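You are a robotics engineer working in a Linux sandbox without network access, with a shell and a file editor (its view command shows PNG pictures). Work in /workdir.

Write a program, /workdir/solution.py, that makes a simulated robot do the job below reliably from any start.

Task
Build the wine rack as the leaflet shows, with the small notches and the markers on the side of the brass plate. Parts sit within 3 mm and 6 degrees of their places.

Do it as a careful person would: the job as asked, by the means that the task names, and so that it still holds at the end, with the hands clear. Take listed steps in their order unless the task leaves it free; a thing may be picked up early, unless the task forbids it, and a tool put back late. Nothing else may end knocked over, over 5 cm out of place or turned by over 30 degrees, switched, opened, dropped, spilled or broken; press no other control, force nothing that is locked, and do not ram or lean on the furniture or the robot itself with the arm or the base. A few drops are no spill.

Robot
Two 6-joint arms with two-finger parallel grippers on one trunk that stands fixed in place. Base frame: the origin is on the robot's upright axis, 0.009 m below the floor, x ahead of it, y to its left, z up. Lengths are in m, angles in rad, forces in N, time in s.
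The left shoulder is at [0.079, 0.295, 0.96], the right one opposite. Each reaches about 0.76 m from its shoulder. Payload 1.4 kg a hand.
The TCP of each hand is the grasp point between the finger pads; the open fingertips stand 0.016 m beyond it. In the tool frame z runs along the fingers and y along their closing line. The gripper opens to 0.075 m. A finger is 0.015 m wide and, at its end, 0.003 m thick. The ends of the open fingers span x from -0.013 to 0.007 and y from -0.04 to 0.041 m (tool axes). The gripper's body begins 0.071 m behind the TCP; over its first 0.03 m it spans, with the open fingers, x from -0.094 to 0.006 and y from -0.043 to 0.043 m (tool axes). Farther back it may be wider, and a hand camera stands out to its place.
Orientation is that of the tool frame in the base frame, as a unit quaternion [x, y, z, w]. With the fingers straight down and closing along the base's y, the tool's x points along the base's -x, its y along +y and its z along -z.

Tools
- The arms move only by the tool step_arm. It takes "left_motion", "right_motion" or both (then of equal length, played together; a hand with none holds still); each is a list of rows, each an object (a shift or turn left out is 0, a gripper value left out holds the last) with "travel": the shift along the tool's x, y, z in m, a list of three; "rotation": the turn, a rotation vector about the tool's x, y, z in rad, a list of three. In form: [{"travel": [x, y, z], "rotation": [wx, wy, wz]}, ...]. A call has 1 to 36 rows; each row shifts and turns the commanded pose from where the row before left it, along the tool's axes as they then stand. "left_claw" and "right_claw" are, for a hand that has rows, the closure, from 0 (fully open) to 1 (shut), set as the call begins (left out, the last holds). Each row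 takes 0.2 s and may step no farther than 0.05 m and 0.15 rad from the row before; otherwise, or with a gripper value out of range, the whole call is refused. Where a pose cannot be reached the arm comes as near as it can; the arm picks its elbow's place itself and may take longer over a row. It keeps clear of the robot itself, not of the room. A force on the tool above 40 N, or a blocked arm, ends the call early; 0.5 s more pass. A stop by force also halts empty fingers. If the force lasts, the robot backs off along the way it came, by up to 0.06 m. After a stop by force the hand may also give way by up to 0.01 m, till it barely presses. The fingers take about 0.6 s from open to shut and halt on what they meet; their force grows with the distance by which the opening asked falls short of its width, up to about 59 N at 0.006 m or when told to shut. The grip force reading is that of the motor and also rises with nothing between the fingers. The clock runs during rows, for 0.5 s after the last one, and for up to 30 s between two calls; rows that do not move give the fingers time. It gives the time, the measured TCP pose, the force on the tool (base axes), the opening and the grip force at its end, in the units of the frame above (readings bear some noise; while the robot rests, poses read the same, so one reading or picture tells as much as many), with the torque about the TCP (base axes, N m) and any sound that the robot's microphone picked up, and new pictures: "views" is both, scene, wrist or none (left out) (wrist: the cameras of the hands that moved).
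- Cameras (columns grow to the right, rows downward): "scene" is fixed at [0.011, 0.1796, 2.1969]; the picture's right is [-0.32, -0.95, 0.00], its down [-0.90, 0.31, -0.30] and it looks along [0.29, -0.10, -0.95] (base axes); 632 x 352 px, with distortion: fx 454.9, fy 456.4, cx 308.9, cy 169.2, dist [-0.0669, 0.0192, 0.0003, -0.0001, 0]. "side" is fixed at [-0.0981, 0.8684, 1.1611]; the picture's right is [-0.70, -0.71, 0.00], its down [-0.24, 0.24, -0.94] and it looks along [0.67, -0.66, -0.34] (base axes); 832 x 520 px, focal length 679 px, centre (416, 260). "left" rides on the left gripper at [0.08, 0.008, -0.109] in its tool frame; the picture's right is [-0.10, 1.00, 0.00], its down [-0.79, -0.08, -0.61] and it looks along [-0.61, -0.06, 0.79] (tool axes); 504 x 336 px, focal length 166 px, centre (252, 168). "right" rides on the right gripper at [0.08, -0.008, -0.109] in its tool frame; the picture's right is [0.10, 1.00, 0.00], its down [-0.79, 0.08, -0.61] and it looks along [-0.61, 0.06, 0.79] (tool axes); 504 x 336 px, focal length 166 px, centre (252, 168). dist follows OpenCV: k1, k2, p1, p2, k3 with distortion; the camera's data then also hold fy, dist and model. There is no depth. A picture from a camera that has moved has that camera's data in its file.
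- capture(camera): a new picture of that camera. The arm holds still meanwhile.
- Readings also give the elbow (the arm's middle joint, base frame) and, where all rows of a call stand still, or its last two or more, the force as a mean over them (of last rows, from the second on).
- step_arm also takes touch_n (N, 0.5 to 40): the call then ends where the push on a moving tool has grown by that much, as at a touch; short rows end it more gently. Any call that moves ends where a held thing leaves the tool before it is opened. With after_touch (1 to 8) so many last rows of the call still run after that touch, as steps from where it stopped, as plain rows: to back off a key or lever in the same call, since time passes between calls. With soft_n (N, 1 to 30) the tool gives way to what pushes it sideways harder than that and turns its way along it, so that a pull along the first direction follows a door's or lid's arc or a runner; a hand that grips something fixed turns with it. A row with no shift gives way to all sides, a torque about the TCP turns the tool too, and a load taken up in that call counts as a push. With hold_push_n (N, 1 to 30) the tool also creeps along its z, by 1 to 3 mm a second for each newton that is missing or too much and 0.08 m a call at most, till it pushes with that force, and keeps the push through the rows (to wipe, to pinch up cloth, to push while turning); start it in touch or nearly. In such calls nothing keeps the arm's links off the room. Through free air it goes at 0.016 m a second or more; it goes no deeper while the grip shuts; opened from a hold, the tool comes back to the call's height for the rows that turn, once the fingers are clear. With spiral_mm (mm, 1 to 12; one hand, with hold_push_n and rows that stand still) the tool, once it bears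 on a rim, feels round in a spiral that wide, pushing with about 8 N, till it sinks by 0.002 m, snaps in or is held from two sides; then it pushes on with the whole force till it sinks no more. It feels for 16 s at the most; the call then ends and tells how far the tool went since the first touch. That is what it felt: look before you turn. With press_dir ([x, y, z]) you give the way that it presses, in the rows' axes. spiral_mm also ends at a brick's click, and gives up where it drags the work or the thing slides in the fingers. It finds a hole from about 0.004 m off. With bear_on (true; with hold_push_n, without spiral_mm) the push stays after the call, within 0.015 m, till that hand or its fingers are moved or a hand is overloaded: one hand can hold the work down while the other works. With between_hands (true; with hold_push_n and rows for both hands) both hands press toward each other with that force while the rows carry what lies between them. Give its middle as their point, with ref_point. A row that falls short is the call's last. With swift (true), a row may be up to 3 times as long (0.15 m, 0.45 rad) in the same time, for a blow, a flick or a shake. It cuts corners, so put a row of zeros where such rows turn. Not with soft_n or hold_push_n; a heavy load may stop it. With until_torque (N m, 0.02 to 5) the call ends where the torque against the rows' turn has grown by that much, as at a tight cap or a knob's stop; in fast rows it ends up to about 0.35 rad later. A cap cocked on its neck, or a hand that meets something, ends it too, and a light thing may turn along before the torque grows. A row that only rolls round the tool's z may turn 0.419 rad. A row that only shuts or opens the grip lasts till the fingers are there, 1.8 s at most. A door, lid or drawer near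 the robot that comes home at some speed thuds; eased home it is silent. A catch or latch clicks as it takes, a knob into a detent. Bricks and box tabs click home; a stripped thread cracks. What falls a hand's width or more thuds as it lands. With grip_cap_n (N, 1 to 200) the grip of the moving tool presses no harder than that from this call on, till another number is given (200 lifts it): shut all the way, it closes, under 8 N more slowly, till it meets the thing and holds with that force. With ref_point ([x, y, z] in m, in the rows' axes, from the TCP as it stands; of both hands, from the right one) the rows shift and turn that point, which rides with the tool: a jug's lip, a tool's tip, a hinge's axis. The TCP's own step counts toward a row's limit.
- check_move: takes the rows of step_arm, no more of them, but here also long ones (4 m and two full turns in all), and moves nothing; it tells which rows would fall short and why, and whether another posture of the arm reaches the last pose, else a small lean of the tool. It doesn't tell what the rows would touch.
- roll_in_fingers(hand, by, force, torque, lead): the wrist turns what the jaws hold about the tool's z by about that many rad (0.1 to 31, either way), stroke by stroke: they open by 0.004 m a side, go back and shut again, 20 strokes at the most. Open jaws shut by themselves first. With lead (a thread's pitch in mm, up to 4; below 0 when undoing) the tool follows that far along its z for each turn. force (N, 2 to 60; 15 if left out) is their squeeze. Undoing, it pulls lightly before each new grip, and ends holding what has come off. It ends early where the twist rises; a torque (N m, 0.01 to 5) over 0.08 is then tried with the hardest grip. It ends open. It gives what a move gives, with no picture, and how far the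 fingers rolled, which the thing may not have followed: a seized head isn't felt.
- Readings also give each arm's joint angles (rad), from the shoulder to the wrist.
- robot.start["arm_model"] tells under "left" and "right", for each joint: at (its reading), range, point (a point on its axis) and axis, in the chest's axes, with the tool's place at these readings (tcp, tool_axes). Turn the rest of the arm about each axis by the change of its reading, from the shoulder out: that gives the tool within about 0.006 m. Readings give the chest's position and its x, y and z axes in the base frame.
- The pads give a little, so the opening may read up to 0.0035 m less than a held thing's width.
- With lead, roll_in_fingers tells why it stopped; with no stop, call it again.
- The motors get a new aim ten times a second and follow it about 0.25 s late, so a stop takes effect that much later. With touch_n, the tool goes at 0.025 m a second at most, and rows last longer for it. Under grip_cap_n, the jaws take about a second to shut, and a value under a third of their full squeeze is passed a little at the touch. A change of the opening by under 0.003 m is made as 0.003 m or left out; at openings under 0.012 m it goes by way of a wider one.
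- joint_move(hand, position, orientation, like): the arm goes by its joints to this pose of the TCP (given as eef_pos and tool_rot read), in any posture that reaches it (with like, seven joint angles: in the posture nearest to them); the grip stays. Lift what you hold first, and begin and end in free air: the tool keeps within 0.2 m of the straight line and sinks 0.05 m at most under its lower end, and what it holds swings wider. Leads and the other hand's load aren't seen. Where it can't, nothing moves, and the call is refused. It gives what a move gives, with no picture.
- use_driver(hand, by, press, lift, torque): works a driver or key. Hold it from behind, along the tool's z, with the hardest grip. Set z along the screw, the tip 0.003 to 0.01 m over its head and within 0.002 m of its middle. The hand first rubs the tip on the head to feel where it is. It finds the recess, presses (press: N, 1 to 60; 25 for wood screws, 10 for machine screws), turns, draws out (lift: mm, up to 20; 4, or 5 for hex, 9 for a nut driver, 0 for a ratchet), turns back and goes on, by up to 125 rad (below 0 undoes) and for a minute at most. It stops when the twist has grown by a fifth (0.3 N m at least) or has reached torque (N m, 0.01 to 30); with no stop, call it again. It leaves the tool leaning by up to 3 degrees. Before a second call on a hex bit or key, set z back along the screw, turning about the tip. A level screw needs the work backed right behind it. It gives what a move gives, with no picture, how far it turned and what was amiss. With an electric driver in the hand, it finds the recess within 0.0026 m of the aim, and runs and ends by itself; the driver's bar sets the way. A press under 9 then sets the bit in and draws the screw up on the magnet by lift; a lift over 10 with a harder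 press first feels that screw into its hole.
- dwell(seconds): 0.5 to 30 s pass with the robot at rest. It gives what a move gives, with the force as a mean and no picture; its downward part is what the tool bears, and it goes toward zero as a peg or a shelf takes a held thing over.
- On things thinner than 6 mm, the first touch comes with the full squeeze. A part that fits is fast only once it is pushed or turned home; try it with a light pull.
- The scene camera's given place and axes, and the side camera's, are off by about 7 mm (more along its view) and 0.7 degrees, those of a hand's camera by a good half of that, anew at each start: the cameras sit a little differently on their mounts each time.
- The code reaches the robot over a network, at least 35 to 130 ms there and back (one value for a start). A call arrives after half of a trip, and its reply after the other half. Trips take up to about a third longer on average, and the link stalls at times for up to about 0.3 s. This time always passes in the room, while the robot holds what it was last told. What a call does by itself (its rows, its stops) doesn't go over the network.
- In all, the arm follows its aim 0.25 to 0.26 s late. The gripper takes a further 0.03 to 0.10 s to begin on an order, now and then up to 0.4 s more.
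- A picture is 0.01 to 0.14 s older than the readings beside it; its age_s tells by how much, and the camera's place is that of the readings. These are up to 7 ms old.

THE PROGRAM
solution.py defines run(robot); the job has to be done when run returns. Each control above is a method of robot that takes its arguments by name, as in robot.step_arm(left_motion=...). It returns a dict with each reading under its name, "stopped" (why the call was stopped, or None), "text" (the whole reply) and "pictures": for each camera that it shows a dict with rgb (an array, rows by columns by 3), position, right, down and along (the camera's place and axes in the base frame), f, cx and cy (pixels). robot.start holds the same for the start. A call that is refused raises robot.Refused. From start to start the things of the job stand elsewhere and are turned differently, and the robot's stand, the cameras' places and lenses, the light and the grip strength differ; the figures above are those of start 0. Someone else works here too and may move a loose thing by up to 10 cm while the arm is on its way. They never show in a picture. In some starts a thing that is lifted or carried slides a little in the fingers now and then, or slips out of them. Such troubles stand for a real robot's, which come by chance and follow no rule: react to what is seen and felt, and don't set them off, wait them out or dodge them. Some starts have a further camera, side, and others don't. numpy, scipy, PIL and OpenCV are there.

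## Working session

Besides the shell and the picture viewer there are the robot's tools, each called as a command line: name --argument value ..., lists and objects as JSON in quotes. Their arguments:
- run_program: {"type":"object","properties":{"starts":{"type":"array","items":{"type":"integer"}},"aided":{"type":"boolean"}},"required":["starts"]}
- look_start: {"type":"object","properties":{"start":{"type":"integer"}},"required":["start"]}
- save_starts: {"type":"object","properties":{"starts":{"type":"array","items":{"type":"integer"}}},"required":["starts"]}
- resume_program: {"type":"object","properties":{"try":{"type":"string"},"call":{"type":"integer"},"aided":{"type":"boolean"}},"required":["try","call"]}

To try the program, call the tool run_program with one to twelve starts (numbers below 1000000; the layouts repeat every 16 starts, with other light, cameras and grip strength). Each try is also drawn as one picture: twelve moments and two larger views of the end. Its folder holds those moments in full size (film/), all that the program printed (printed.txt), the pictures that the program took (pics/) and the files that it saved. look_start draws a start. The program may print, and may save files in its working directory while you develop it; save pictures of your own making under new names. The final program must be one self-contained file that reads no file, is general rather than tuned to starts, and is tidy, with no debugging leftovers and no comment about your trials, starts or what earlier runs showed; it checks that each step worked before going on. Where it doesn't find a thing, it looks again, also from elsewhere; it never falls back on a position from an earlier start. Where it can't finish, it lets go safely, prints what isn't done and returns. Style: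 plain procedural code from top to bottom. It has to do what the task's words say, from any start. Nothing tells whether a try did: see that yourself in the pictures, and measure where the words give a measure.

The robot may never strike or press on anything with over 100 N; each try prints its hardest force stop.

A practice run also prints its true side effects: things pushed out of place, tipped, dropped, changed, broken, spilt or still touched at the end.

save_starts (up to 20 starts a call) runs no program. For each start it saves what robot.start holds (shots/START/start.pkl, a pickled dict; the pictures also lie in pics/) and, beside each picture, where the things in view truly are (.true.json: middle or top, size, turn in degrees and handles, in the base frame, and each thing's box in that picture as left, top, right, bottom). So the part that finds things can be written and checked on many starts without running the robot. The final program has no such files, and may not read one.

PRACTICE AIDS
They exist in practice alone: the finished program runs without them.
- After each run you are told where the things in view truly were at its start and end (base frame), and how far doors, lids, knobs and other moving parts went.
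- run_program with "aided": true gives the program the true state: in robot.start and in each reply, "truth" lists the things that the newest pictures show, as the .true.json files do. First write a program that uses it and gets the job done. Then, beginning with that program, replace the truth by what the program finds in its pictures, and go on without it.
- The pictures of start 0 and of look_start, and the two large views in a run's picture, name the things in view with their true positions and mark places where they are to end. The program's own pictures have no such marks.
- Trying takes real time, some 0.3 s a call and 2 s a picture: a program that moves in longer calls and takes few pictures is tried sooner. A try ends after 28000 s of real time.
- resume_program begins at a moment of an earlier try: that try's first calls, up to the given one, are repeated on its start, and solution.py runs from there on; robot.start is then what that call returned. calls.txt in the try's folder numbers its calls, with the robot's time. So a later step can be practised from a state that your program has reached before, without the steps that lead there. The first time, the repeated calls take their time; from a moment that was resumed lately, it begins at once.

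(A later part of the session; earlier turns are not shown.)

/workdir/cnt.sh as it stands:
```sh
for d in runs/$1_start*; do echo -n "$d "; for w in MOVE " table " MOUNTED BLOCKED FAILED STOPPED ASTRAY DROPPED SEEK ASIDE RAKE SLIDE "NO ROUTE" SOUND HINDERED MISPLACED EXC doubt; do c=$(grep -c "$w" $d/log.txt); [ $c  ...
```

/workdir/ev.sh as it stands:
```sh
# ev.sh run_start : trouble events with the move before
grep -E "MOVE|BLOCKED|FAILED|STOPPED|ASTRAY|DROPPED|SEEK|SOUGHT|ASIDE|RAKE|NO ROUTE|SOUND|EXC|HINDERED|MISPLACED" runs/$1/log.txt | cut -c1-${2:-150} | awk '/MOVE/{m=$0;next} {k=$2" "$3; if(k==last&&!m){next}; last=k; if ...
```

run_program --starts '[19,20,22,25,26,27,28,29,30,31,34,39]' --aided true

```text
start 19: the program ran to its end; ended at 1805 s after 848 calls; force stops 0; side effects: none; picture: runs/018_start19/film.png
truly, at the start (base frame, m): wine rack base middle [0.521, 0.021, 0.76], turned -84.0 degrees; bottle rail middle [0.485, 0.209, 0.769], turned -1.0 degrees; neck rail middle [0.53, -0.146, 0.769], turned 2.0 degrees; red wine marker middle [0.324, 0.164, 0.756], turned -44.0 degrees; rack post middle [0.442, 0.333, 0.778], turned 21.0 degrees; rack post middle [0.284, 0.346, 0.778], turned 92.0 degrees; rack post middle [0.413, 0.538, 0.778], turned 48.0 degrees; rack post middle [0.37, 0.378, 0.778], turned 140.0 degrees; bottle rail middle [0.475, 0.281, 0.769], turned 0.0 degrees; neck rail middle [0.447, -0.217, 0.769], turned 9.0 degrees; green wine marker middle [0.364, -0.032, 0.756], turned 55.0 degrees; rack post middle [0.322, -0.31, 0.778], turned 125.0 degrees; rack post middle [0.299, 0.101, 0.778], turned 67.0 degrees; rack post middle [0.313, -0.086, 0.778], turned 97.0 degrees; rack post middle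 [0.314, -0.41, 0.778], turned 124.0 degrees; bottle rail middle [0.591, 0.388, 0.769], turned 12.0 degrees
truly, at the end (base frame, m): wine rack base middle [0.347, -0.023, 0.76], turned -83.0 degrees; bottle rail middle [0.426, -0.013, 0.791], turned -83.0 degrees; neck rail middle [0.268, -0.033, 0.791], turned 97.0 degrees; red wine marker middle [0.268, -0.033, 0.792], turned -83.0 degrees; rack post middle [0.253, 0.074, 0.938], turned -126.0 degrees; rack post middle [0.254, 0.074, 0.84], turned -79.0 degrees; rack post middle [0.412, 0.095, 0.938], turned -67.0 degrees; rack post middle [0.413, 0.094, 0.84], turned 24.0 degrees; bottle rail middle [0.426, -0.012, 0.987], turned -83.0 degrees; neck rail middle [0.267, -0.033, 0.987], turned 97.0 degrees; green wine marker middle [0.267, -0.033, 0.89], turned 97.0 degrees; rack post middle [0.281, -0.14, 0.84], turned -37.0 degrees; rack post middle [0.281, -0.14, 0.938], turned 106.0 degrees; rack post middle [0.44, -0.12, 0.938], turned -44.0 degrees; rack post middle [0.44, -0.12, 0.84], turned -89.0 degrees; bottle rail middle [0.426, -0.013, 0.889], turned -83.0 degrees
cfg {'turns': 55} /workdir/runs/018_start19 2
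The rack is built.

start 20: the program ran to its end; ended at 2597 s after 1120 calls; force stops 0; side effects: none; picture: runs/018_start20/film.png
truly, at the start (base frame, m): wine rack base middle [0.617, -0.156, 0.751], turned -99.0 degrees; bottle rail middle [0.611, 0.04, 0.76], turned -24.0 degrees; neck rail middle [0.562, -0.322, 0.76], turned -14.0 degrees; red wine marker middle [0.425, 0.114, 0.747], turned 176.0 degrees; rack post middle [0.551, 0.23, 0.769], turned 80.0 degrees; rack post middle [0.402, 0.066, 0.769], turned 89.0 degrees; rack post middle [0.446, -0.015, 0.769], turned -139.0 degrees; rack post middle [0.448, 0.209, 0.769], turned 84.0 degrees; bottle rail middle [0.627, 0.119, 0.76], turned -12.0 degrees; neck rail middle [0.525, -0.375, 0.76], turned -21.0 degrees; green wine marker middle [0.325, -0.333, 0.747], turned 126.0 degrees; rack post middle [0.385, -0.245, 0.769], turned 35.0 degrees; rack post middle [0.45, -0.121, 0.769], turned 41.0 degrees; rack post middle [0.294, -0.453, 0.769], turned 93.0 degrees; rack post middle [0.47, -0.181, 0.769], turned -6.0 degrees; bottle rail middle [0.786, 0.132, 0.76], turned 165.0 degrees
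truly, at the end (base frame, m): wine rack base middle [0.499, -0.148, 0.751], turned -36.0 degrees; bottle rail middle [0.546, -0.083, 0.782], turned -36.0 degrees; neck rail middle [0.452, -0.213, 0.782], turned -36.0 degrees; red wine marker middle [0.453, -0.213, 0.783], turned 144.0 degrees; rack post middle [0.459, -0.019, 0.929], turned 49.0 degrees; rack post middle [0.365, -0.149, 0.831], turned 106.0 degrees; rack post middle [0.54, -0.276, 0.929], turned -139.0 degrees; rack post middle [0.634, -0.147, 0.929], turned 40.0 degrees; bottle rail middle [0.546, -0.083, 0.88], turned -36.0 degrees; neck rail middle [0.452, -0.213, 0.88], turned -36.0 degrees; green wine marker middle [0.452, -0.213, 0.881], turned 144.0 degrees; rack post middle [0.365, -0.149, 0.929], turned -166.0 degrees; rack post middle [0.459, -0.019, 0.831], turned -12.0 degrees; rack post middle [0.539, -0.276, 0.831], turned 76.0 degrees; rack post middle [0.634, -0.147, 0.831], turned -32.0 degrees; bottle rail middle [0.547, -0.083, 0.978], turned 144.0 degrees
cfg {'turns': 55} /workdir/runs/018_start20 2
The rack is built.

start 22: the program ran to its end; ended at 2174 s after 937 calls; force stops 0; side effects: none; picture: runs/018_start22/film.png
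truly, at the start (base frame, m): wine rack base middle [0.606, -0.012, 0.75], turned -99.0 degrees; bottle rail middle [0.562, 0.214, 0.759], turned -12.0 degrees; neck rail middle [0.552, -0.199, 0.759], turned -14.0 degrees; red wine marker middle [0.49, 0.166, 0.746], turned -160.0 degrees; rack post middle [0.458, 0.415, 0.768], turned -83.0 degrees; rack post middle [0.579, 0.449, 0.768], turned -69.0 degrees; rack post middle [0.433, 0.194, 0.768], turned 34.0 degrees; rack post middle [0.417, 0.332, 0.768], turned 71.0 degrees; bottle rail middle [0.717, 0.242, 0.759], turned -9.0 degrees; neck rail middle [0.498, -0.251, 0.759], turned -15.0 degrees; green wine marker middle [0.427, 0.066, 0.746], turned -158.0 degrees; rack post middle [0.439, -0.079, 0.768], turned 129.0 degrees; rack post middle [0.424, -0.333, 0.768], turned -60.0 degrees; rack post middle [0.343, -0.346, 0.768], turned -79.0 degrees; rack post middle [0.381, -0.279, 0.768], turned -37.0 degrees; bottle rail middle [0.651, 0.343, 0.759], turned -21.0 degrees
truly, at the end (base frame, m): wine rack base middle [0.461, -0.078, 0.75], turned -44.0 degrees; bottle rail middle [0.517, -0.021, 0.781], turned -44.0 degrees; neck rail middle [0.405, -0.135, 0.781], turned -44.0 degrees; red wine marker middle [0.404, -0.135, 0.782], turned 136.0 degrees; rack post middle [0.482, -0.21, 0.928], turned -133.0 degrees; rack post middle [0.327, -0.06, 0.928], turned -139.0 degrees; rack post middle [0.439, 0.055, 0.83], turned 30.0 degrees; rack post middle [0.439, 0.055, 0.928], turned 59.0 degrees; bottle rail middle [0.516, -0.021, 0.977], turned -44.0 degrees; neck rail middle [0.404, -0.135, 0.977], turned -44.0 degrees; green wine marker middle [0.406, -0.137, 0.88], turned 136.0 degrees;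 rack post middle [0.482, -0.21, 0.83], turned -111.0 degrees; rack post middle [0.327, -0.06, 0.83], turned -4.0 degrees; rack post middle [0.594, -0.096, 0.83], turned -116.0 degrees; rack post middle [0.594, -0.096, 0.928], turned -69.0 degrees; bottle rail middle [0.516, -0.021, 0.879], turned -44.0 degrees
cfg {'turns': 55} /workdir/runs/018_start22 2
Stopped: no blue marker can be brought to the rack
Not mounted: blue marker

start 25: the program ran to its end; ended at 2136 s after 978 calls; force stops 0; side effects: none; picture: runs/018_start25/film.png
truly, at the start (base frame, m): wine rack base middle [0.456, 0.001, 0.752], turned -101.0 degrees; bottle rail middle [0.492, 0.187, 0.761], turned -12.0 degrees; neck rail middle [0.473, -0.203, 0.761], turned -2.0 degrees; red wine marker middle [0.25, 0.076, 0.749], turned -112.0 degrees; rack post middle [0.269, 0.224, 0.77], turned -59.0 degrees; rack post middle [0.306, 0.176, 0.77], turned -110.0 degrees; rack post middle [0.292, -0.033, 0.77], turned 53.0 degrees; rack post middle [0.364, 0.428, 0.77], turned 13.0 degrees; bottle rail middle [0.539, 0.268, 0.761], turned -19.0 degrees; neck rail middle [0.353, -0.261, 0.761], turned 169.0 degrees; green wine marker middle [0.234, -0.059, 0.749], turned 79.0 degrees; rack post middle [0.318, -0.43, 0.77], turned 168.0 degrees; rack post middle [0.316, 0.031, 0.77], turned 105.0 degrees; rack post middle [0.237, -0.004, 0.77], turned 103.0 degrees; rack post middle [0.22, -0.309, 0.77], turned -121.0 degrees; bottle rail middle [0.312, 0.448, 0.761], turned 83.0 degrees
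truly, at the end (base frame, m): wine rack base middle [0.413, 0.058, 0.752], turned -85.0 degrees; bottle rail middle [0.492, 0.065, 0.979], turned -85.0 degrees; neck rail middle [0.333, 0.052, 0.881], turned 95.0 degrees; red wine marker middle [0.333, 0.051, 0.785], turned -85.0 degrees; rack post middle [0.324, 0.159, 0.832], turned 129.0 degrees; rack post middle [0.483, 0.173, 0.832], turned -45.0 degrees; rack post middle [0.501, -0.043, 0.93], turned -34.0 degrees; rack post middle [0.342, -0.056, 0.832], turned -38.0 degrees; bottle rail middle [0.492, 0.065, 0.783], turned -85.0 degrees; neck rail middle [0.333, 0.051, 0.783], turned -85.0 degrees; green wine marker middle [0.333, 0.053, 0.883], turned 95.0 degrees; rack post middle [0.501, -0.043, 0.832], turned 154.0 degrees; rack post middle [0.483, 0.173, 0.93], turned 131.0 degrees; rack post middle [0.341, -0.056, 0.93], turned 69.0 degrees; rack post middle [0.323, 0.159, 0.93], turned 109.0 degrees; bottle rail middle [0.492, 0.065, 0.881], turned -85.0 degrees
cfg {'turns': 55} /workdir/runs/018_start25 2
The rack is built.

start 26: the program ran to its end; ended at 2110 s after 947 calls; force stops 0; side effects: none; picture: runs/018_start26/film.png
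truly, at the start (base frame, m): wine rack base middle [0.536, 0.069, 0.76], turned -2.0 degrees; bottle rail middle [0.487, 0.305, 0.769], turned -6.0 degrees; neck rail middle [0.548, -0.071, 0.769], turned -1.0 degrees; red wine marker middle [0.339, 0.067, 0.757], turned -119.0 degrees; rack post middle [0.332, 0.194, 0.778], turned -29.0 degrees; rack post middle [0.58, 0.218, 0.778], turned 112.0 degrees; rack post middle [0.41, 0.239, 0.778], turned 38.0 degrees; rack post middle [0.748, 0.481, 0.778], turned -148.0 degrees; bottle rail middle [0.511, 0.381, 0.769], turned -4.0 degrees; neck rail middle [0.536, -0.122, 0.769], turned -3.0 degrees; green wine marker middle [0.523, 0.228, 0.757], turned -118.0 degrees; rack post middle [0.431, -0.169, 0.778], turned 148.0 degrees; rack post middle [0.35, -0.093, 0.778], turned 0.0 degrees; rack post middle [0.34, -0.231, 0.778], turned 50.0 degrees; rack post middle [0.303, -0.126, 0.778], turned -70.0 degrees; bottle rail middle [0.529, 0.43, 0.769], turned -1.0 degrees
truly, at the end (base frame, m): wine rack base middle [0.404, 0.076, 0.76], turned -75.0 degrees; bottle rail middle [0.481, 0.096, 0.791], turned -75.0 degrees; neck rail middle [0.326, 0.056, 0.889], turned 105.0 degrees; red wine marker middle [0.325, 0.056, 0.793], turned -75.0 degrees; rack post middle [0.453, 0.201, 0.84], turned 80.0 degrees; rack post middle [0.508, -0.008, 0.938], turned 113.0 degrees; rack post middle [0.298, 0.16, 0.938], turned 40.0 degrees; rack post middle [0.353, -0.049, 0.938], turned 142.0 degrees; bottle rail middle [0.48, 0.097, 0.987], turned -75.0 degrees; neck rail middle [0.326, 0.056, 0.791], turned 105.0 degrees; green wine marker middle [0.326, 0.056, 0.891], turned -75.0 degrees; rack post middle [0.353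, -0.049, 0.84], turned 178.0 degrees; rack post middle [0.453, 0.201, 0.938], turned -1.0 degrees; rack post middle [0.508, -0.008, 0.84], turned 18.0 degrees; rack post middle [0.298, 0.16, 0.84], turned -110.0 degrees; bottle rail middle [0.481, 0.097, 0.889], turned -75.0 degrees
cfg {'turns': 55} /workdir/runs/018_start26 2
The rack is built.

start 27: the program ran to its end; ended at 2371 s after 1129 calls; force stops 0; side effects: none; picture: runs/018_start27/film.png
truly, at the start (base frame, m): wine rack base middle [0.558, 0.018, 0.762], turned -105.0 degrees; bottle rail middle [0.571, 0.2, 0.771], turned 173.0 degrees; neck rail middle [0.443, -0.145, 0.771], turned -11.0 degrees; red wine marker middle [0.418, 0.28, 0.759], turned 109.0 degrees; rack post middle [0.482, 0.427, 0.78], turned 136.0 degrees; rack post middle [0.409, 0.203, 0.78], turned -111.0 degrees; rack post middle [0.564, 0.465, 0.78], turned 155.0 degrees; rack post middle [0.714, 0.447, 0.78], turned 26.0 degrees; bottle rail middle [0.606, 0.272, 0.771], turned -15.0 degrees; neck rail middle [0.488, -0.213, 0.771], turned -8.0 degrees; green wine marker middle [0.373, 0.055, 0.759], turned 166.0 degrees; rack post middle [0.3, -0.251, 0.78], turned -103.0 degrees; rack post middle [0.361, -0.085, 0.78], turned -102.0 degrees; rack post middle [0.432, -0.307, 0.78], turned 9.0 degrees; rack post middle [0.365, -0.013, 0.78], turned 43.0 degrees; bottle rail middle [0.665, 0.323, 0.771], turned -6.0 degrees
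truly, at the end (base frame, m): wine rack base middle [0.451, 0.021, 0.762], turned -83.0 degrees; bottle rail middle [0.531, 0.032, 0.793], turned 97.0 degrees; neck rail middle [0.371, 0.011, 0.989], turned 97.0 degrees; red wine marker middle [0.372, 0.013, 0.795], turned 98.0 degrees; rack post middle [0.517, 0.139, 0.842], turned 121.0 degrees; rack post middle [0.358, 0.118, 0.842], turned -116.0 degrees; rack post middle [0.517, 0.139, 0.94], turned 98.0 degrees; rack post middle [0.358, 0.118, 0.94], turned 33.0 degrees; bottle rail middle [0.53, 0.032, 0.989], turned -83.0 degrees; neck rail middle [0.372, 0.011, 0.793], turned 97.0 degrees; green wine marker middle [0.372, 0.011, 0.893], turned 97.0 degrees; rack post middle [0.544, -0.075, 0.842], turned -146.0 degrees; rack post middle [0.544, -0.075, 0.94], turned 85.0 degrees; rack post middle [0.385, -0.096, 0.94], turned 54.0 degrees; rack post middle [0.385, -0.096, 0.842], turned 100.0 degrees; bottle rail middle [0.531, 0.032, 0.891], turned -83.0 degrees
cfg {'turns': 55} /workdir/runs/018_start27 2
The rack is built.

start 28: the program ran to its end; ended at 1630 s after 753 calls; force stops 0; side effects: none; picture: runs/018_start28/film.png
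truly, at the start (base frame, m): wine rack base middle [0.451, 0.079, 0.751], turned -95.0 degrees; bottle rail middle [0.506, 0.258, 0.76], turned -15.0 degrees; neck rail middle [0.437, -0.105, 0.76], turned -3.0 degrees; red wine marker middle [0.261, 0.27, 0.747], turned -138.0 degrees; rack post middle [0.306, 0.384, 0.769], turned 42.0 degrees; rack post middle [0.305, -0.003, 0.769], turned -132.0 degrees; rack post middle [0.474, 0.548, 0.769], turned 97.0 degrees; rack post middle [0.611, 0.561, 0.769], turned 85.0 degrees; bottle rail middle [0.463, 0.362, 0.76], turned -5.0 degrees; neck rail middle [0.415, -0.153, 0.76], turned -6.0 degrees; green wine marker middle [0.298, 0.156, 0.747], turned -136.0 degrees; rack post middle [0.243, 0.153, 0.769], turned -172.0 degrees; rack post middle [0.357, 0.27, 0.769], turned 1.0 degrees; rack post middle [0.237, -0.126, 0.769], turned -89.0 degrees; rack post middle [0.252, -0.29, 0.769], turned 25.0 degrees; bottle rail middle [0.477, 0.41, 0.76], turned -6.0 degrees
truly, at the end (base frame, m): wine rack base middle [0.316, 0.076, 0.751], turned -87.0 degrees; bottle rail middle [0.396, 0.08, 0.782], turned -87.0 degrees; neck rail middle [0.236, 0.073, 0.978], turned 93.0 degrees; red wine marker middle [0.236, 0.074, 0.783], turned 93.0 degrees; rack post middle [0.391, 0.189, 0.929], turned 3.0 degrees; rack post middle [0.401, -0.027, 0.831], turned 25.0 degrees; rack post middle [0.401, -0.027, 0.929], turned 22.0 degrees; rack post middle [0.231, 0.181, 0.929], turned 83.0 degrees; bottle rail middle [0.396, 0.081, 0.978], turned -88.0 degrees; neck rail middle [0.236, 0.073, 0.88], turned 93.0 degrees; green wine marker middle [0.236, 0.073, 0.881], turned 93.0 degrees; rack post middle [0.231, 0.181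, 0.831], turned -140.0 degrees; rack post middle [0.391, 0.188, 0.831], turned -34.0 degrees; rack post middle [0.241, -0.035, 0.929], turned 124.0 degrees; rack post middle [0.241, -0.035, 0.831], turned -79.0 degrees; bottle rail middle [0.396, 0.081, 0.88], turned -87.0 degrees
cfg {'turns': 55} /workdir/runs/018_start28 2
The rack is built.

start 29: the program ran to its end; ended at 797 s after 363 calls; force stops 0; side effects: wr post00 on the floor; wr post10 on the floor; wr cradle2 is still touched; picture: runs/018_start29/film.png
truly, at the start (base frame, m): wine rack base middle [0.495, 0.008, 0.751], turned -4.0 degrees; bottle rail middle [0.552, 0.155, 0.76], turned -12.0 degrees; neck rail middle [0.58, -0.511, 0.76], turned -172.0 degrees; red wine marker middle [0.335, -0.202, 0.748], turned 129.0 degrees; rack post middle [0.367, 0.331, 0.769], turned 110.0 degrees; rack post middle [0.432, 0.419, 0.769], turned -98.0 degrees; rack post middle [0.311, 0.072, 0.769], turned -109.0 degrees; rack post middle [0.333, 0.137, 0.769], turned 117.0 degrees; bottle rail middle [0.646, 0.414, 0.76], turned -29.0 degrees; neck rail middle [0.495, -0.217, 0.76], turned 18.0 degrees; green wine marker middle [0.292, -0.074, 0.748], turned -79.0 degrees; rack post middle [0.306, 0.001, 0.769], turned 24.0 degrees; rack post middle [0.274, -0.145, 0.769], turned 124.0 degrees; rack post middle [0.272, -0.23, 0.769], turned 107.0 degrees; rack post middle [0.334, -0.123, 0.769], turned -86.0 degrees; bottle rail middle [0.538, 0.242, 0.76], turned -8.0 degrees
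truly, at the end (base frame, m): wine rack base middle [0.242, 0.357, 0.987], turned 41.0 degrees; bottle rail middle [0.688, 0.216, 0.745], turned -29.0 degrees; neck rail middle [0.58, -0.511, 0.76], turned -172.0 degrees; red wine marker middle [0.335, -0.202, 0.748], turned 129.0 degrees; rack post middle [-0.238, 0.459, 0.005], turned 78.0 degrees; rack post middle [0.432, 0.419, 0.769], turned -98.0 degrees; rack post middle [0.37, 0.313, 0.745], turned -25.0 degrees; rack post middle [0.324, 0.149, 0.769], turned 134.0 degrees; bottle rail middle [0.646, 0.414, 0.76], turned -29.0 degrees; neck rail middle [0.355, -0.47, 0.76], turned 3.0 degrees; green wine marker middle [0.318, -0.537, 0.748], turned 78.0 degrees; rack post middle [0.012, 0.266, 0.005], turned 82.0 degrees; rack post middle [0.274, -0.145, 0.769], turned 124.0 degrees; rack post middle [0.272, -0.23, 0.769], turned 107.0 degrees; rack post middle [0.264, -0.349, 0.769], turned -149.0 degrees; bottle rail middle [0.207, 0.428, 1.028], turned 40.0 degrees
cfg {'turns': 55} /workdir/runs/018_start29 2
Stopped: there is no place to set a bottle rail down
Not mounted: neck rail, bottle rail, red marker, post, post, post, post, neck rail, bottle rail, green marker, post, post, post, post, neck rail, bottle rail, blue marker, top bar, top bar

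start 30: the program ran to its end; ended at 1594 s after 703 calls; force stops 0; side effects: none; picture: runs/018_start30/film.png
truly, at the start (base frame, m): wine rack base middle [0.554, 0.073, 0.754], turned -89.0 degrees; bottle rail middle [0.545, 0.249, 0.763], turned -8.0 degrees; neck rail middle [0.543, -0.123, 0.763], turned 164.0 degrees; red wine marker middle [0.313, 0.089, 0.751], turned 80.0 degrees; rack post middle [0.453, 0.427, 0.772], turned 129.0 degrees; rack post middle [0.393, 0.372, 0.772], turned -25.0 degrees; rack post middle [0.372, 0.427, 0.772], turned -10.0 degrees; rack post middle [0.403, 0.166, 0.772], turned -36.0 degrees; bottle rail middle [0.631, 0.333, 0.763], turned 4.0 degrees; neck rail middle [0.528, -0.196, 0.763], turned -6.0 degrees; green wine marker middle [0.306, -0.066, 0.751], turned -146.0 degrees; rack post middle [0.357, -0.12, 0.772], turned 21.0 degrees; rack post middle [0.25, -0.3, 0.772], turned -79.0 degrees; rack post middle [0.306, 0.007, 0.772], turned 162.0 degrees; rack post middle [0.269, -0.258, 0.772], turned 89.0 degrees; bottle rail middle [0.473, 0.48, 0.763], turned -9.0 degrees
truly, at the end (base frame, m): wine rack base middle [0.403, 0.11, 0.754], turned -95.0 degrees; bottle rail middle [0.483, 0.103, 0.785], turned -95.0 degrees; neck rail middle [0.323, 0.116, 0.785], turned -95.0 degrees; red wine marker middle [0.324, 0.117, 0.787], turned 86.0 degrees; rack post middle [0.474, -0.004, 0.932], turned 27.0 degrees; rack post middle [0.332, 0.224, 0.834], turned -74.0 degrees; rack post middle [0.492, 0.211, 0.834], turned -118.0 degrees; rack post middle [0.491, 0.211, 0.932], turned -34.0 degrees; bottle rail middle [0.483, 0.103, 0.883], turned -95.0 degrees; neck rail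 middle [0.528, -0.196, 0.763], turned -6.0 degrees; green wine marker middle [0.323, 0.117, 0.885], turned -95.0 degrees; rack post middle [0.474, -0.004, 0.834], turned 80.0 degrees; rack post middle [0.314, 0.008, 0.932], turned 16.0 degrees; rack post middle [0.314, 0.009, 0.834], turned 102.0 degrees; rack post middle [0.332, 0.224, 0.932], turned -158.0 degrees; bottle rail middle [0.473, 0.48, 0.763], turned -9.0 degrees
cfg {'turns': 55} /workdir/runs/018_start30 2
Stopped: no bottle rail can be brought to the rack
Not mounted: neck rail, bottle rail, blue marker, top bar, top bar

start 31: the program ran to its end; ended at 2303 s after 1129 calls; force stops 0; side effects: none; picture: runs/018_start31/film.png
truly, at the start (base frame, m): wine rack base middle [0.484, 0.152, 0.763], turned -83.0 degrees; bottle rail middle [0.419, 0.343, 0.772], turned 4.0 degrees; neck rail middle [0.44, -0.044, 0.772], turned -5.0 degrees; red wine marker middle [0.297, 0.208, 0.759], turned 110.0 degrees; rack post middle [0.227, 0.142, 0.781], turned 94.0 degrees; rack post middle [0.247, 0.473, 0.781], turned -77.0 degrees; rack post middle [0.374, 0.608, 0.781], turned -44.0 degrees; rack post middle [0.315, 0.392, 0.781], turned 172.0 degrees; bottle rail middle [0.478, 0.391, 0.772], turned 1.0 degrees; neck rail middle [0.445, -0.118, 0.772], turned 6.0 degrees; green wine marker middle [0.243, 0.399, 0.759], turned -16.0 degrees; rack post middle [0.28, 0.278, 0.781], turned -41.0 degrees; rack post middle [0.279, 0.011, 0.781], turned 157.0 degrees; rack post middle [0.354, -0.296, 0.781], turned -137.0 degrees; rack post middle [0.299, -0.301, 0.781], turned 57.0 degrees; bottle rail middle [0.422, 0.442, 0.772], turned -1.0 degrees
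truly, at the end (base frame, m): wine rack base middle [0.399, 0.097, 0.763], turned -70.0 degrees; bottle rail middle [0.474, 0.124, 0.892], turned -70.0 degrees; neck rail middle [0.323, 0.07, 0.794], turned 110.0 degrees; red wine marker middle [0.323, 0.071, 0.795], turned 110.0 degrees; rack post middle [0.437, 0.226, 0.843], turned 50.0 degrees; rack post middle [0.287, 0.171, 0.843], turned 96.0 degrees; rack post middle [0.51, 0.023, 0.843], turned -141.0 degrees; rack post middle [0.287, 0.172, 0.941], turned 113.0 degrees; bottle rail middle [0.474, 0.124, 0.99], turned -70.0 degrees; neck rail middle [0.323, 0.07, 0.892], turned 110.0 degrees; green wine marker middle [0.324, 0.069, 0.893], turned -70.0 degrees; rack post middle [0.51, 0.023, 0.941], turned -9.0 degrees; rack post middle [0.437, 0.226, 0.941], turned -109.0 degrees; bottle rail middle [0.474, 0.124, 0.794], turned -70.0 degrees; neck rail middle [0.323, 0.07, 0.99], turned 110.0 degrees; blue wine marker middle [0.322, 0.071, 0.991], turned 110.0 degrees
cfg {'turns': 55} /workdir/runs/018_start31 2
The rack is built.

start 34: the program ran to its end; ended at 2322 s after 1027 calls; force stops 0; side effects: none; picture: runs/018_start34/film.png
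truly, at the start (base frame, m): wine rack base middle [0.583, 0.103, 0.764], turned -89.0 degrees; bottle rail middle [0.585, 0.306, 0.773], turned -2.0 degrees; neck rail middle [0.667, -0.116, 0.773], turned -2.0 degrees; red wine marker middle [0.378, 0.177, 0.761], turned 90.0 degrees; rack post middle [0.399, 0.097, 0.782], turned -96.0 degrees; rack post middle [0.448, 0.555, 0.782], turned -73.0 degrees; rack post middle [0.367, 0.46, 0.782], turned 20.0 degrees; rack post middle [0.44, 0.166, 0.782], turned -175.0 degrees; bottle rail middle [0.47, 0.364, 0.773], turned 3.0 degrees; neck rail middle [0.594, -0.17, 0.773], turned -1.0 degrees; green wine marker middle [0.417, 0.283, 0.761], turned 72.0 degrees; rack post middle [0.432, -0.073, 0.782], turned 123.0 degrees; rack post middle [0.663, -0.393, 0.782], turned 56.0 degrees; rack post middle [0.378, -0.36, 0.782], turned 173.0 degrees; rack post middle [0.428, -0.144, 0.782], turned -109.0 degrees; bottle rail middle [0.616, 0.421, 0.773], turned 4.0 degrees
truly, at the end (base frame, m): wine rack base middle [0.438, 0.043, 0.764], turned -84.0 degrees; bottle rail middle [0.518, 0.051, 0.795], turned -84.0 degrees; neck rail middle [0.358, 0.034, 0.795], turned 96.0 degrees; red wine marker middle [0.358, 0.034, 0.797], turned 96.0 degrees; rack post middle [0.369, -0.073, 0.844], turned -16.0 degrees; rack post middle [0.507, 0.158, 0.942], turned -139.0 degrees; rack post middle [0.347, 0.142, 0.844], turned -112.0 degrees; rack post middle [0.507, 0.158, 0.844], turned 153.0 degrees; bottle rail middle [0.517, 0.051, 0.893], turned -84.0 degrees; neck rail middle [0.358, 0.035, 0.991], turned 96.0 degrees; green wine marker middle [0.358, 0.034, 0.895], turned 96.0 degrees; rack post middle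 [0.528, -0.056, 0.942], turned 118.0 degrees; rack post middle [0.347, 0.142, 0.942], turned 114.0 degrees; rack post middle [0.528, -0.057, 0.844], turned 171.0 degrees; rack post middle [0.369, -0.073, 0.942], turned -80.0 degrees; bottle rail middle [0.517, 0.051, 0.991], turned -84.0 degrees
cfg {'turns': 55} /workdir/runs/018_start34 2
The rack is built.

start 39: the program ran to its end; ended at 2909 s after 1273 calls; force stops 0; side effects: none; picture: runs/018_start39/film.png
truly, at the start (base frame, m): wine rack base middle [0.603, 0.077, 0.754], turned -84.0 degrees; bottle rail middle [0.677, 0.309, 0.763], turned 2.0 degrees; neck rail middle [0.608, -0.098, 0.763], turned -4.0 degrees; red wine marker middle [0.402, 0.096, 0.75], turned -156.0 degrees; rack post middle [0.423, 0.164, 0.772], turned 149.0 degrees; rack post middle [0.432, 0.033, 0.772], turned -35.0 degrees; rack post middle [0.491, 0.28, 0.772], turned -63.0 degrees; rack post middle [0.676, 0.427, 0.772], turned 31.0 degrees; bottle rail middle [0.518, 0.354, 0.763], turned 0.0 degrees; neck rail middle [0.564, -0.184, 0.763], turned -8.0 degrees; green wine marker middle [0.357, 0.257, 0.75], turned 22.0 degrees; rack post middle [0.4, -0.154, 0.772], turned -67.0 degrees; rack post middle [0.404, -0.066, 0.772], turned -4.0 degrees; rack post middle [0.458, 0.096, 0.772], turned 116.0 degrees; rack post middle [0.414, -0.369, 0.772], turned 4.0 degrees; bottle rail middle [0.546, 0.606, 0.763], turned 173.0 degrees
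truly, at the end (base frame, m): wine rack base middle [0.438, 0.046, 0.754], turned -85.0 degrees; bottle rail middle [0.518, 0.054, 0.981], turned -85.0 degrees; neck rail middle [0.358, 0.038, 0.785], turned 95.0 degrees; red wine marker middle [0.358, 0.04, 0.786], turned 95.0 degrees; rack post middle [0.348, 0.146, 0.834], turned 112.0 degrees; rack post middle [0.528, -0.054, 0.834], turned -70.0 degrees; rack post middle [0.508, 0.161, 0.834], turned -86.0 degrees; rack post middle [0.369, -0.069, 0.932], turned -42.0 degrees; bottle rail middle [0.518, 0.053, 0.785], turned -85.0 degrees; neck rail middle [0.359, 0.038, 0.883], turned 95.0 degrees; green wine marker middle [0.359, 0.038, 0.884], turned -85.0 degrees; rack post middle [0.528, -0.054, 0.932], turned -108.0 degrees; rack post middle [0.368, -0.069, 0.834], turned -159.0 degrees; rack post middle [0.508, 0.161, 0.932], turned 119.0 degrees; rack post middle [0.348, 0.146, 0.932], turned 102.0 degrees; bottle rail middle [0.518, 0.054, 0.883], turned 95.0 degrees
cfg {'turns': 55} /workdir/runs/018_start39 2
The rack is built.
```

```bash
cd /workdir; sort -k3 -n v/mem.txt | tail -1; sh cnt.sh 018; for s in 29 22 30; do echo == $s; sh ev.sh 018_start$s | head -24; done
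```

```text
bash: line 223: setsid: command not found
runs/018_start19 MOVE:24  table :4 MOUNTED:20 BLOCKED:4 SEEK:1 RAKE:1 SLIDE:1 MISPLACED:1 doubt:50 
runs/018_start20 MOVE:33  table :11 MOUNTED:22 BLOCKED:8 FAILED:1 STOPPED:1 SEEK:1 SLIDE:2 MISPLACED:3 doubt:82 
runs/018_start22 MOVE:26  table :5 MOUNTED:21 BLOCKED:1 SEEK:3 RAKE:1 SLIDE:1 MISPLACED:3 doubt:31 
runs/018_start25 MOVE:29  table :5 MOUNTED:21 FAILED:3 SEEK:1 ASIDE:2 SLIDE:1 MISPLACED:2 doubt:38 
runs/018_start26 MOVE:32  table :11 MOUNTED:20 FAILED:5 SEEK:4 ASIDE:1 SLIDE:1 MISPLACED:1 doubt:76 
runs/018_start27 MOVE:33  table :6 MOUNTED:27 SLIDE:1 MISPLACED:8 doubt:22 
runs/018_start28 MOVE:23  table :4 MOUNTED:19 SEEK:1 SLIDE:1 doubt:41 
runs/018_start29 MOVE:6  table :5 FAILED:1 ASTRAY:3 ASIDE:19 SLIDE:2 SOUND:1 HINDERED:15 doubt:108 
runs/018_start30 MOVE:19  table :5 MOUNTED:14 BLOCKED:4 SLIDE:1 doubt:36 
runs/018_start31 MOVE:35  table :6 MOUNTED:26 BLOCKED:1 FAILED:4 SEEK:2 ASIDE:3 SLIDE:1 MISPLACED:7 doubt:84 
runs/018_start34 MOVE:32  table :9 MOUNTED:20 BLOCKED:1 FAILED:4 SEEK:2 ASIDE:3 SLIDE:2 MISPLACED:1 doubt:117 
runs/018_start39 MOVE:40  table :10 MOUNTED:26 BLOCKED:1 FAILED:4 SEEK:4 ASIDE:1 SLIDE:1 HINDERED:1 MISPLACED:7 doubt:117 
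== 29
[213] MOVE bott6 left slot 1.135 [0.463 0.004 0.753]
[255] FAILED bott6
[255] ASIDE bott6
[261] HINDERED 0 0.01821
[261] ASIDE bott6
[267] HINDERED 0 0.0195
[267] ASIDE bott6
[273] HINDERED 0 0.02186
[273] ASIDE bott6
[279] HINDERED 0 0.02856
[279] ASIDE bott6
[285] HINDERED 0 0.03156
[285] ASIDE bott6
[291] HINDERED 0 0.03541
[291] ASIDE bott6
[297] HINDERED 0 0.03837
[297] ASIDE bott6
[303] HINDERED 0 0.03454
[303] ASIDE bott6
[309] HINDERED 0 0.03637
[309] ASIDE bott6
[315] HINDERED 0 0.03755
[315] ASIDE bott6
[321] HINDERED 0 0.02978
== 22
[61] MOVE neck7 right table 8.744 [ 0.62  -0.49   0.731]
[85] SEEK top8 True
[233] MOVE red18 left slot 2.206 [ 0.401 -0.132  0.767]
[275] MISPLACED red18 [ 1.942  0.082 -0.033]
[275] MOVE red18 right slot 3.804 [ 0.402 -0.133  0.767]
[312] MISPLACED red18 [2.089 0.141 0.026]
[693] MOVE bott3 left slot 2.28 [ 0.512 -0.017  0.952]
[722] BLOCKED 0
[743] SEEK top9 True
[821] MOVE top8 right slot 1.198 [ 0.534 -0.15   0.991]
[854] RAKE top9 left [ 0.611  0.199 -0.766  0.705  0.51   0.753] [-0.19  -0.062 -0.   ]
[866] SEEK top9 False
[875] SOUGHT top9 True [ 0.509  0.443  0.733  0.     0.    -1.289]
[899] MOVE top9 right slot 2.022 [ 0.381 -0.002  0.992]
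[936] MISPLACED blue20 [ 1.608 -0.126 -0.082]
== 30
[251] MOVE red18 left slot 1.107 [0.32  0.12  0.773]
[279] BLOCKED 0
[296] BLOCKED 1
[310] BLOCKED 2
[323] BLOCKED 3
```

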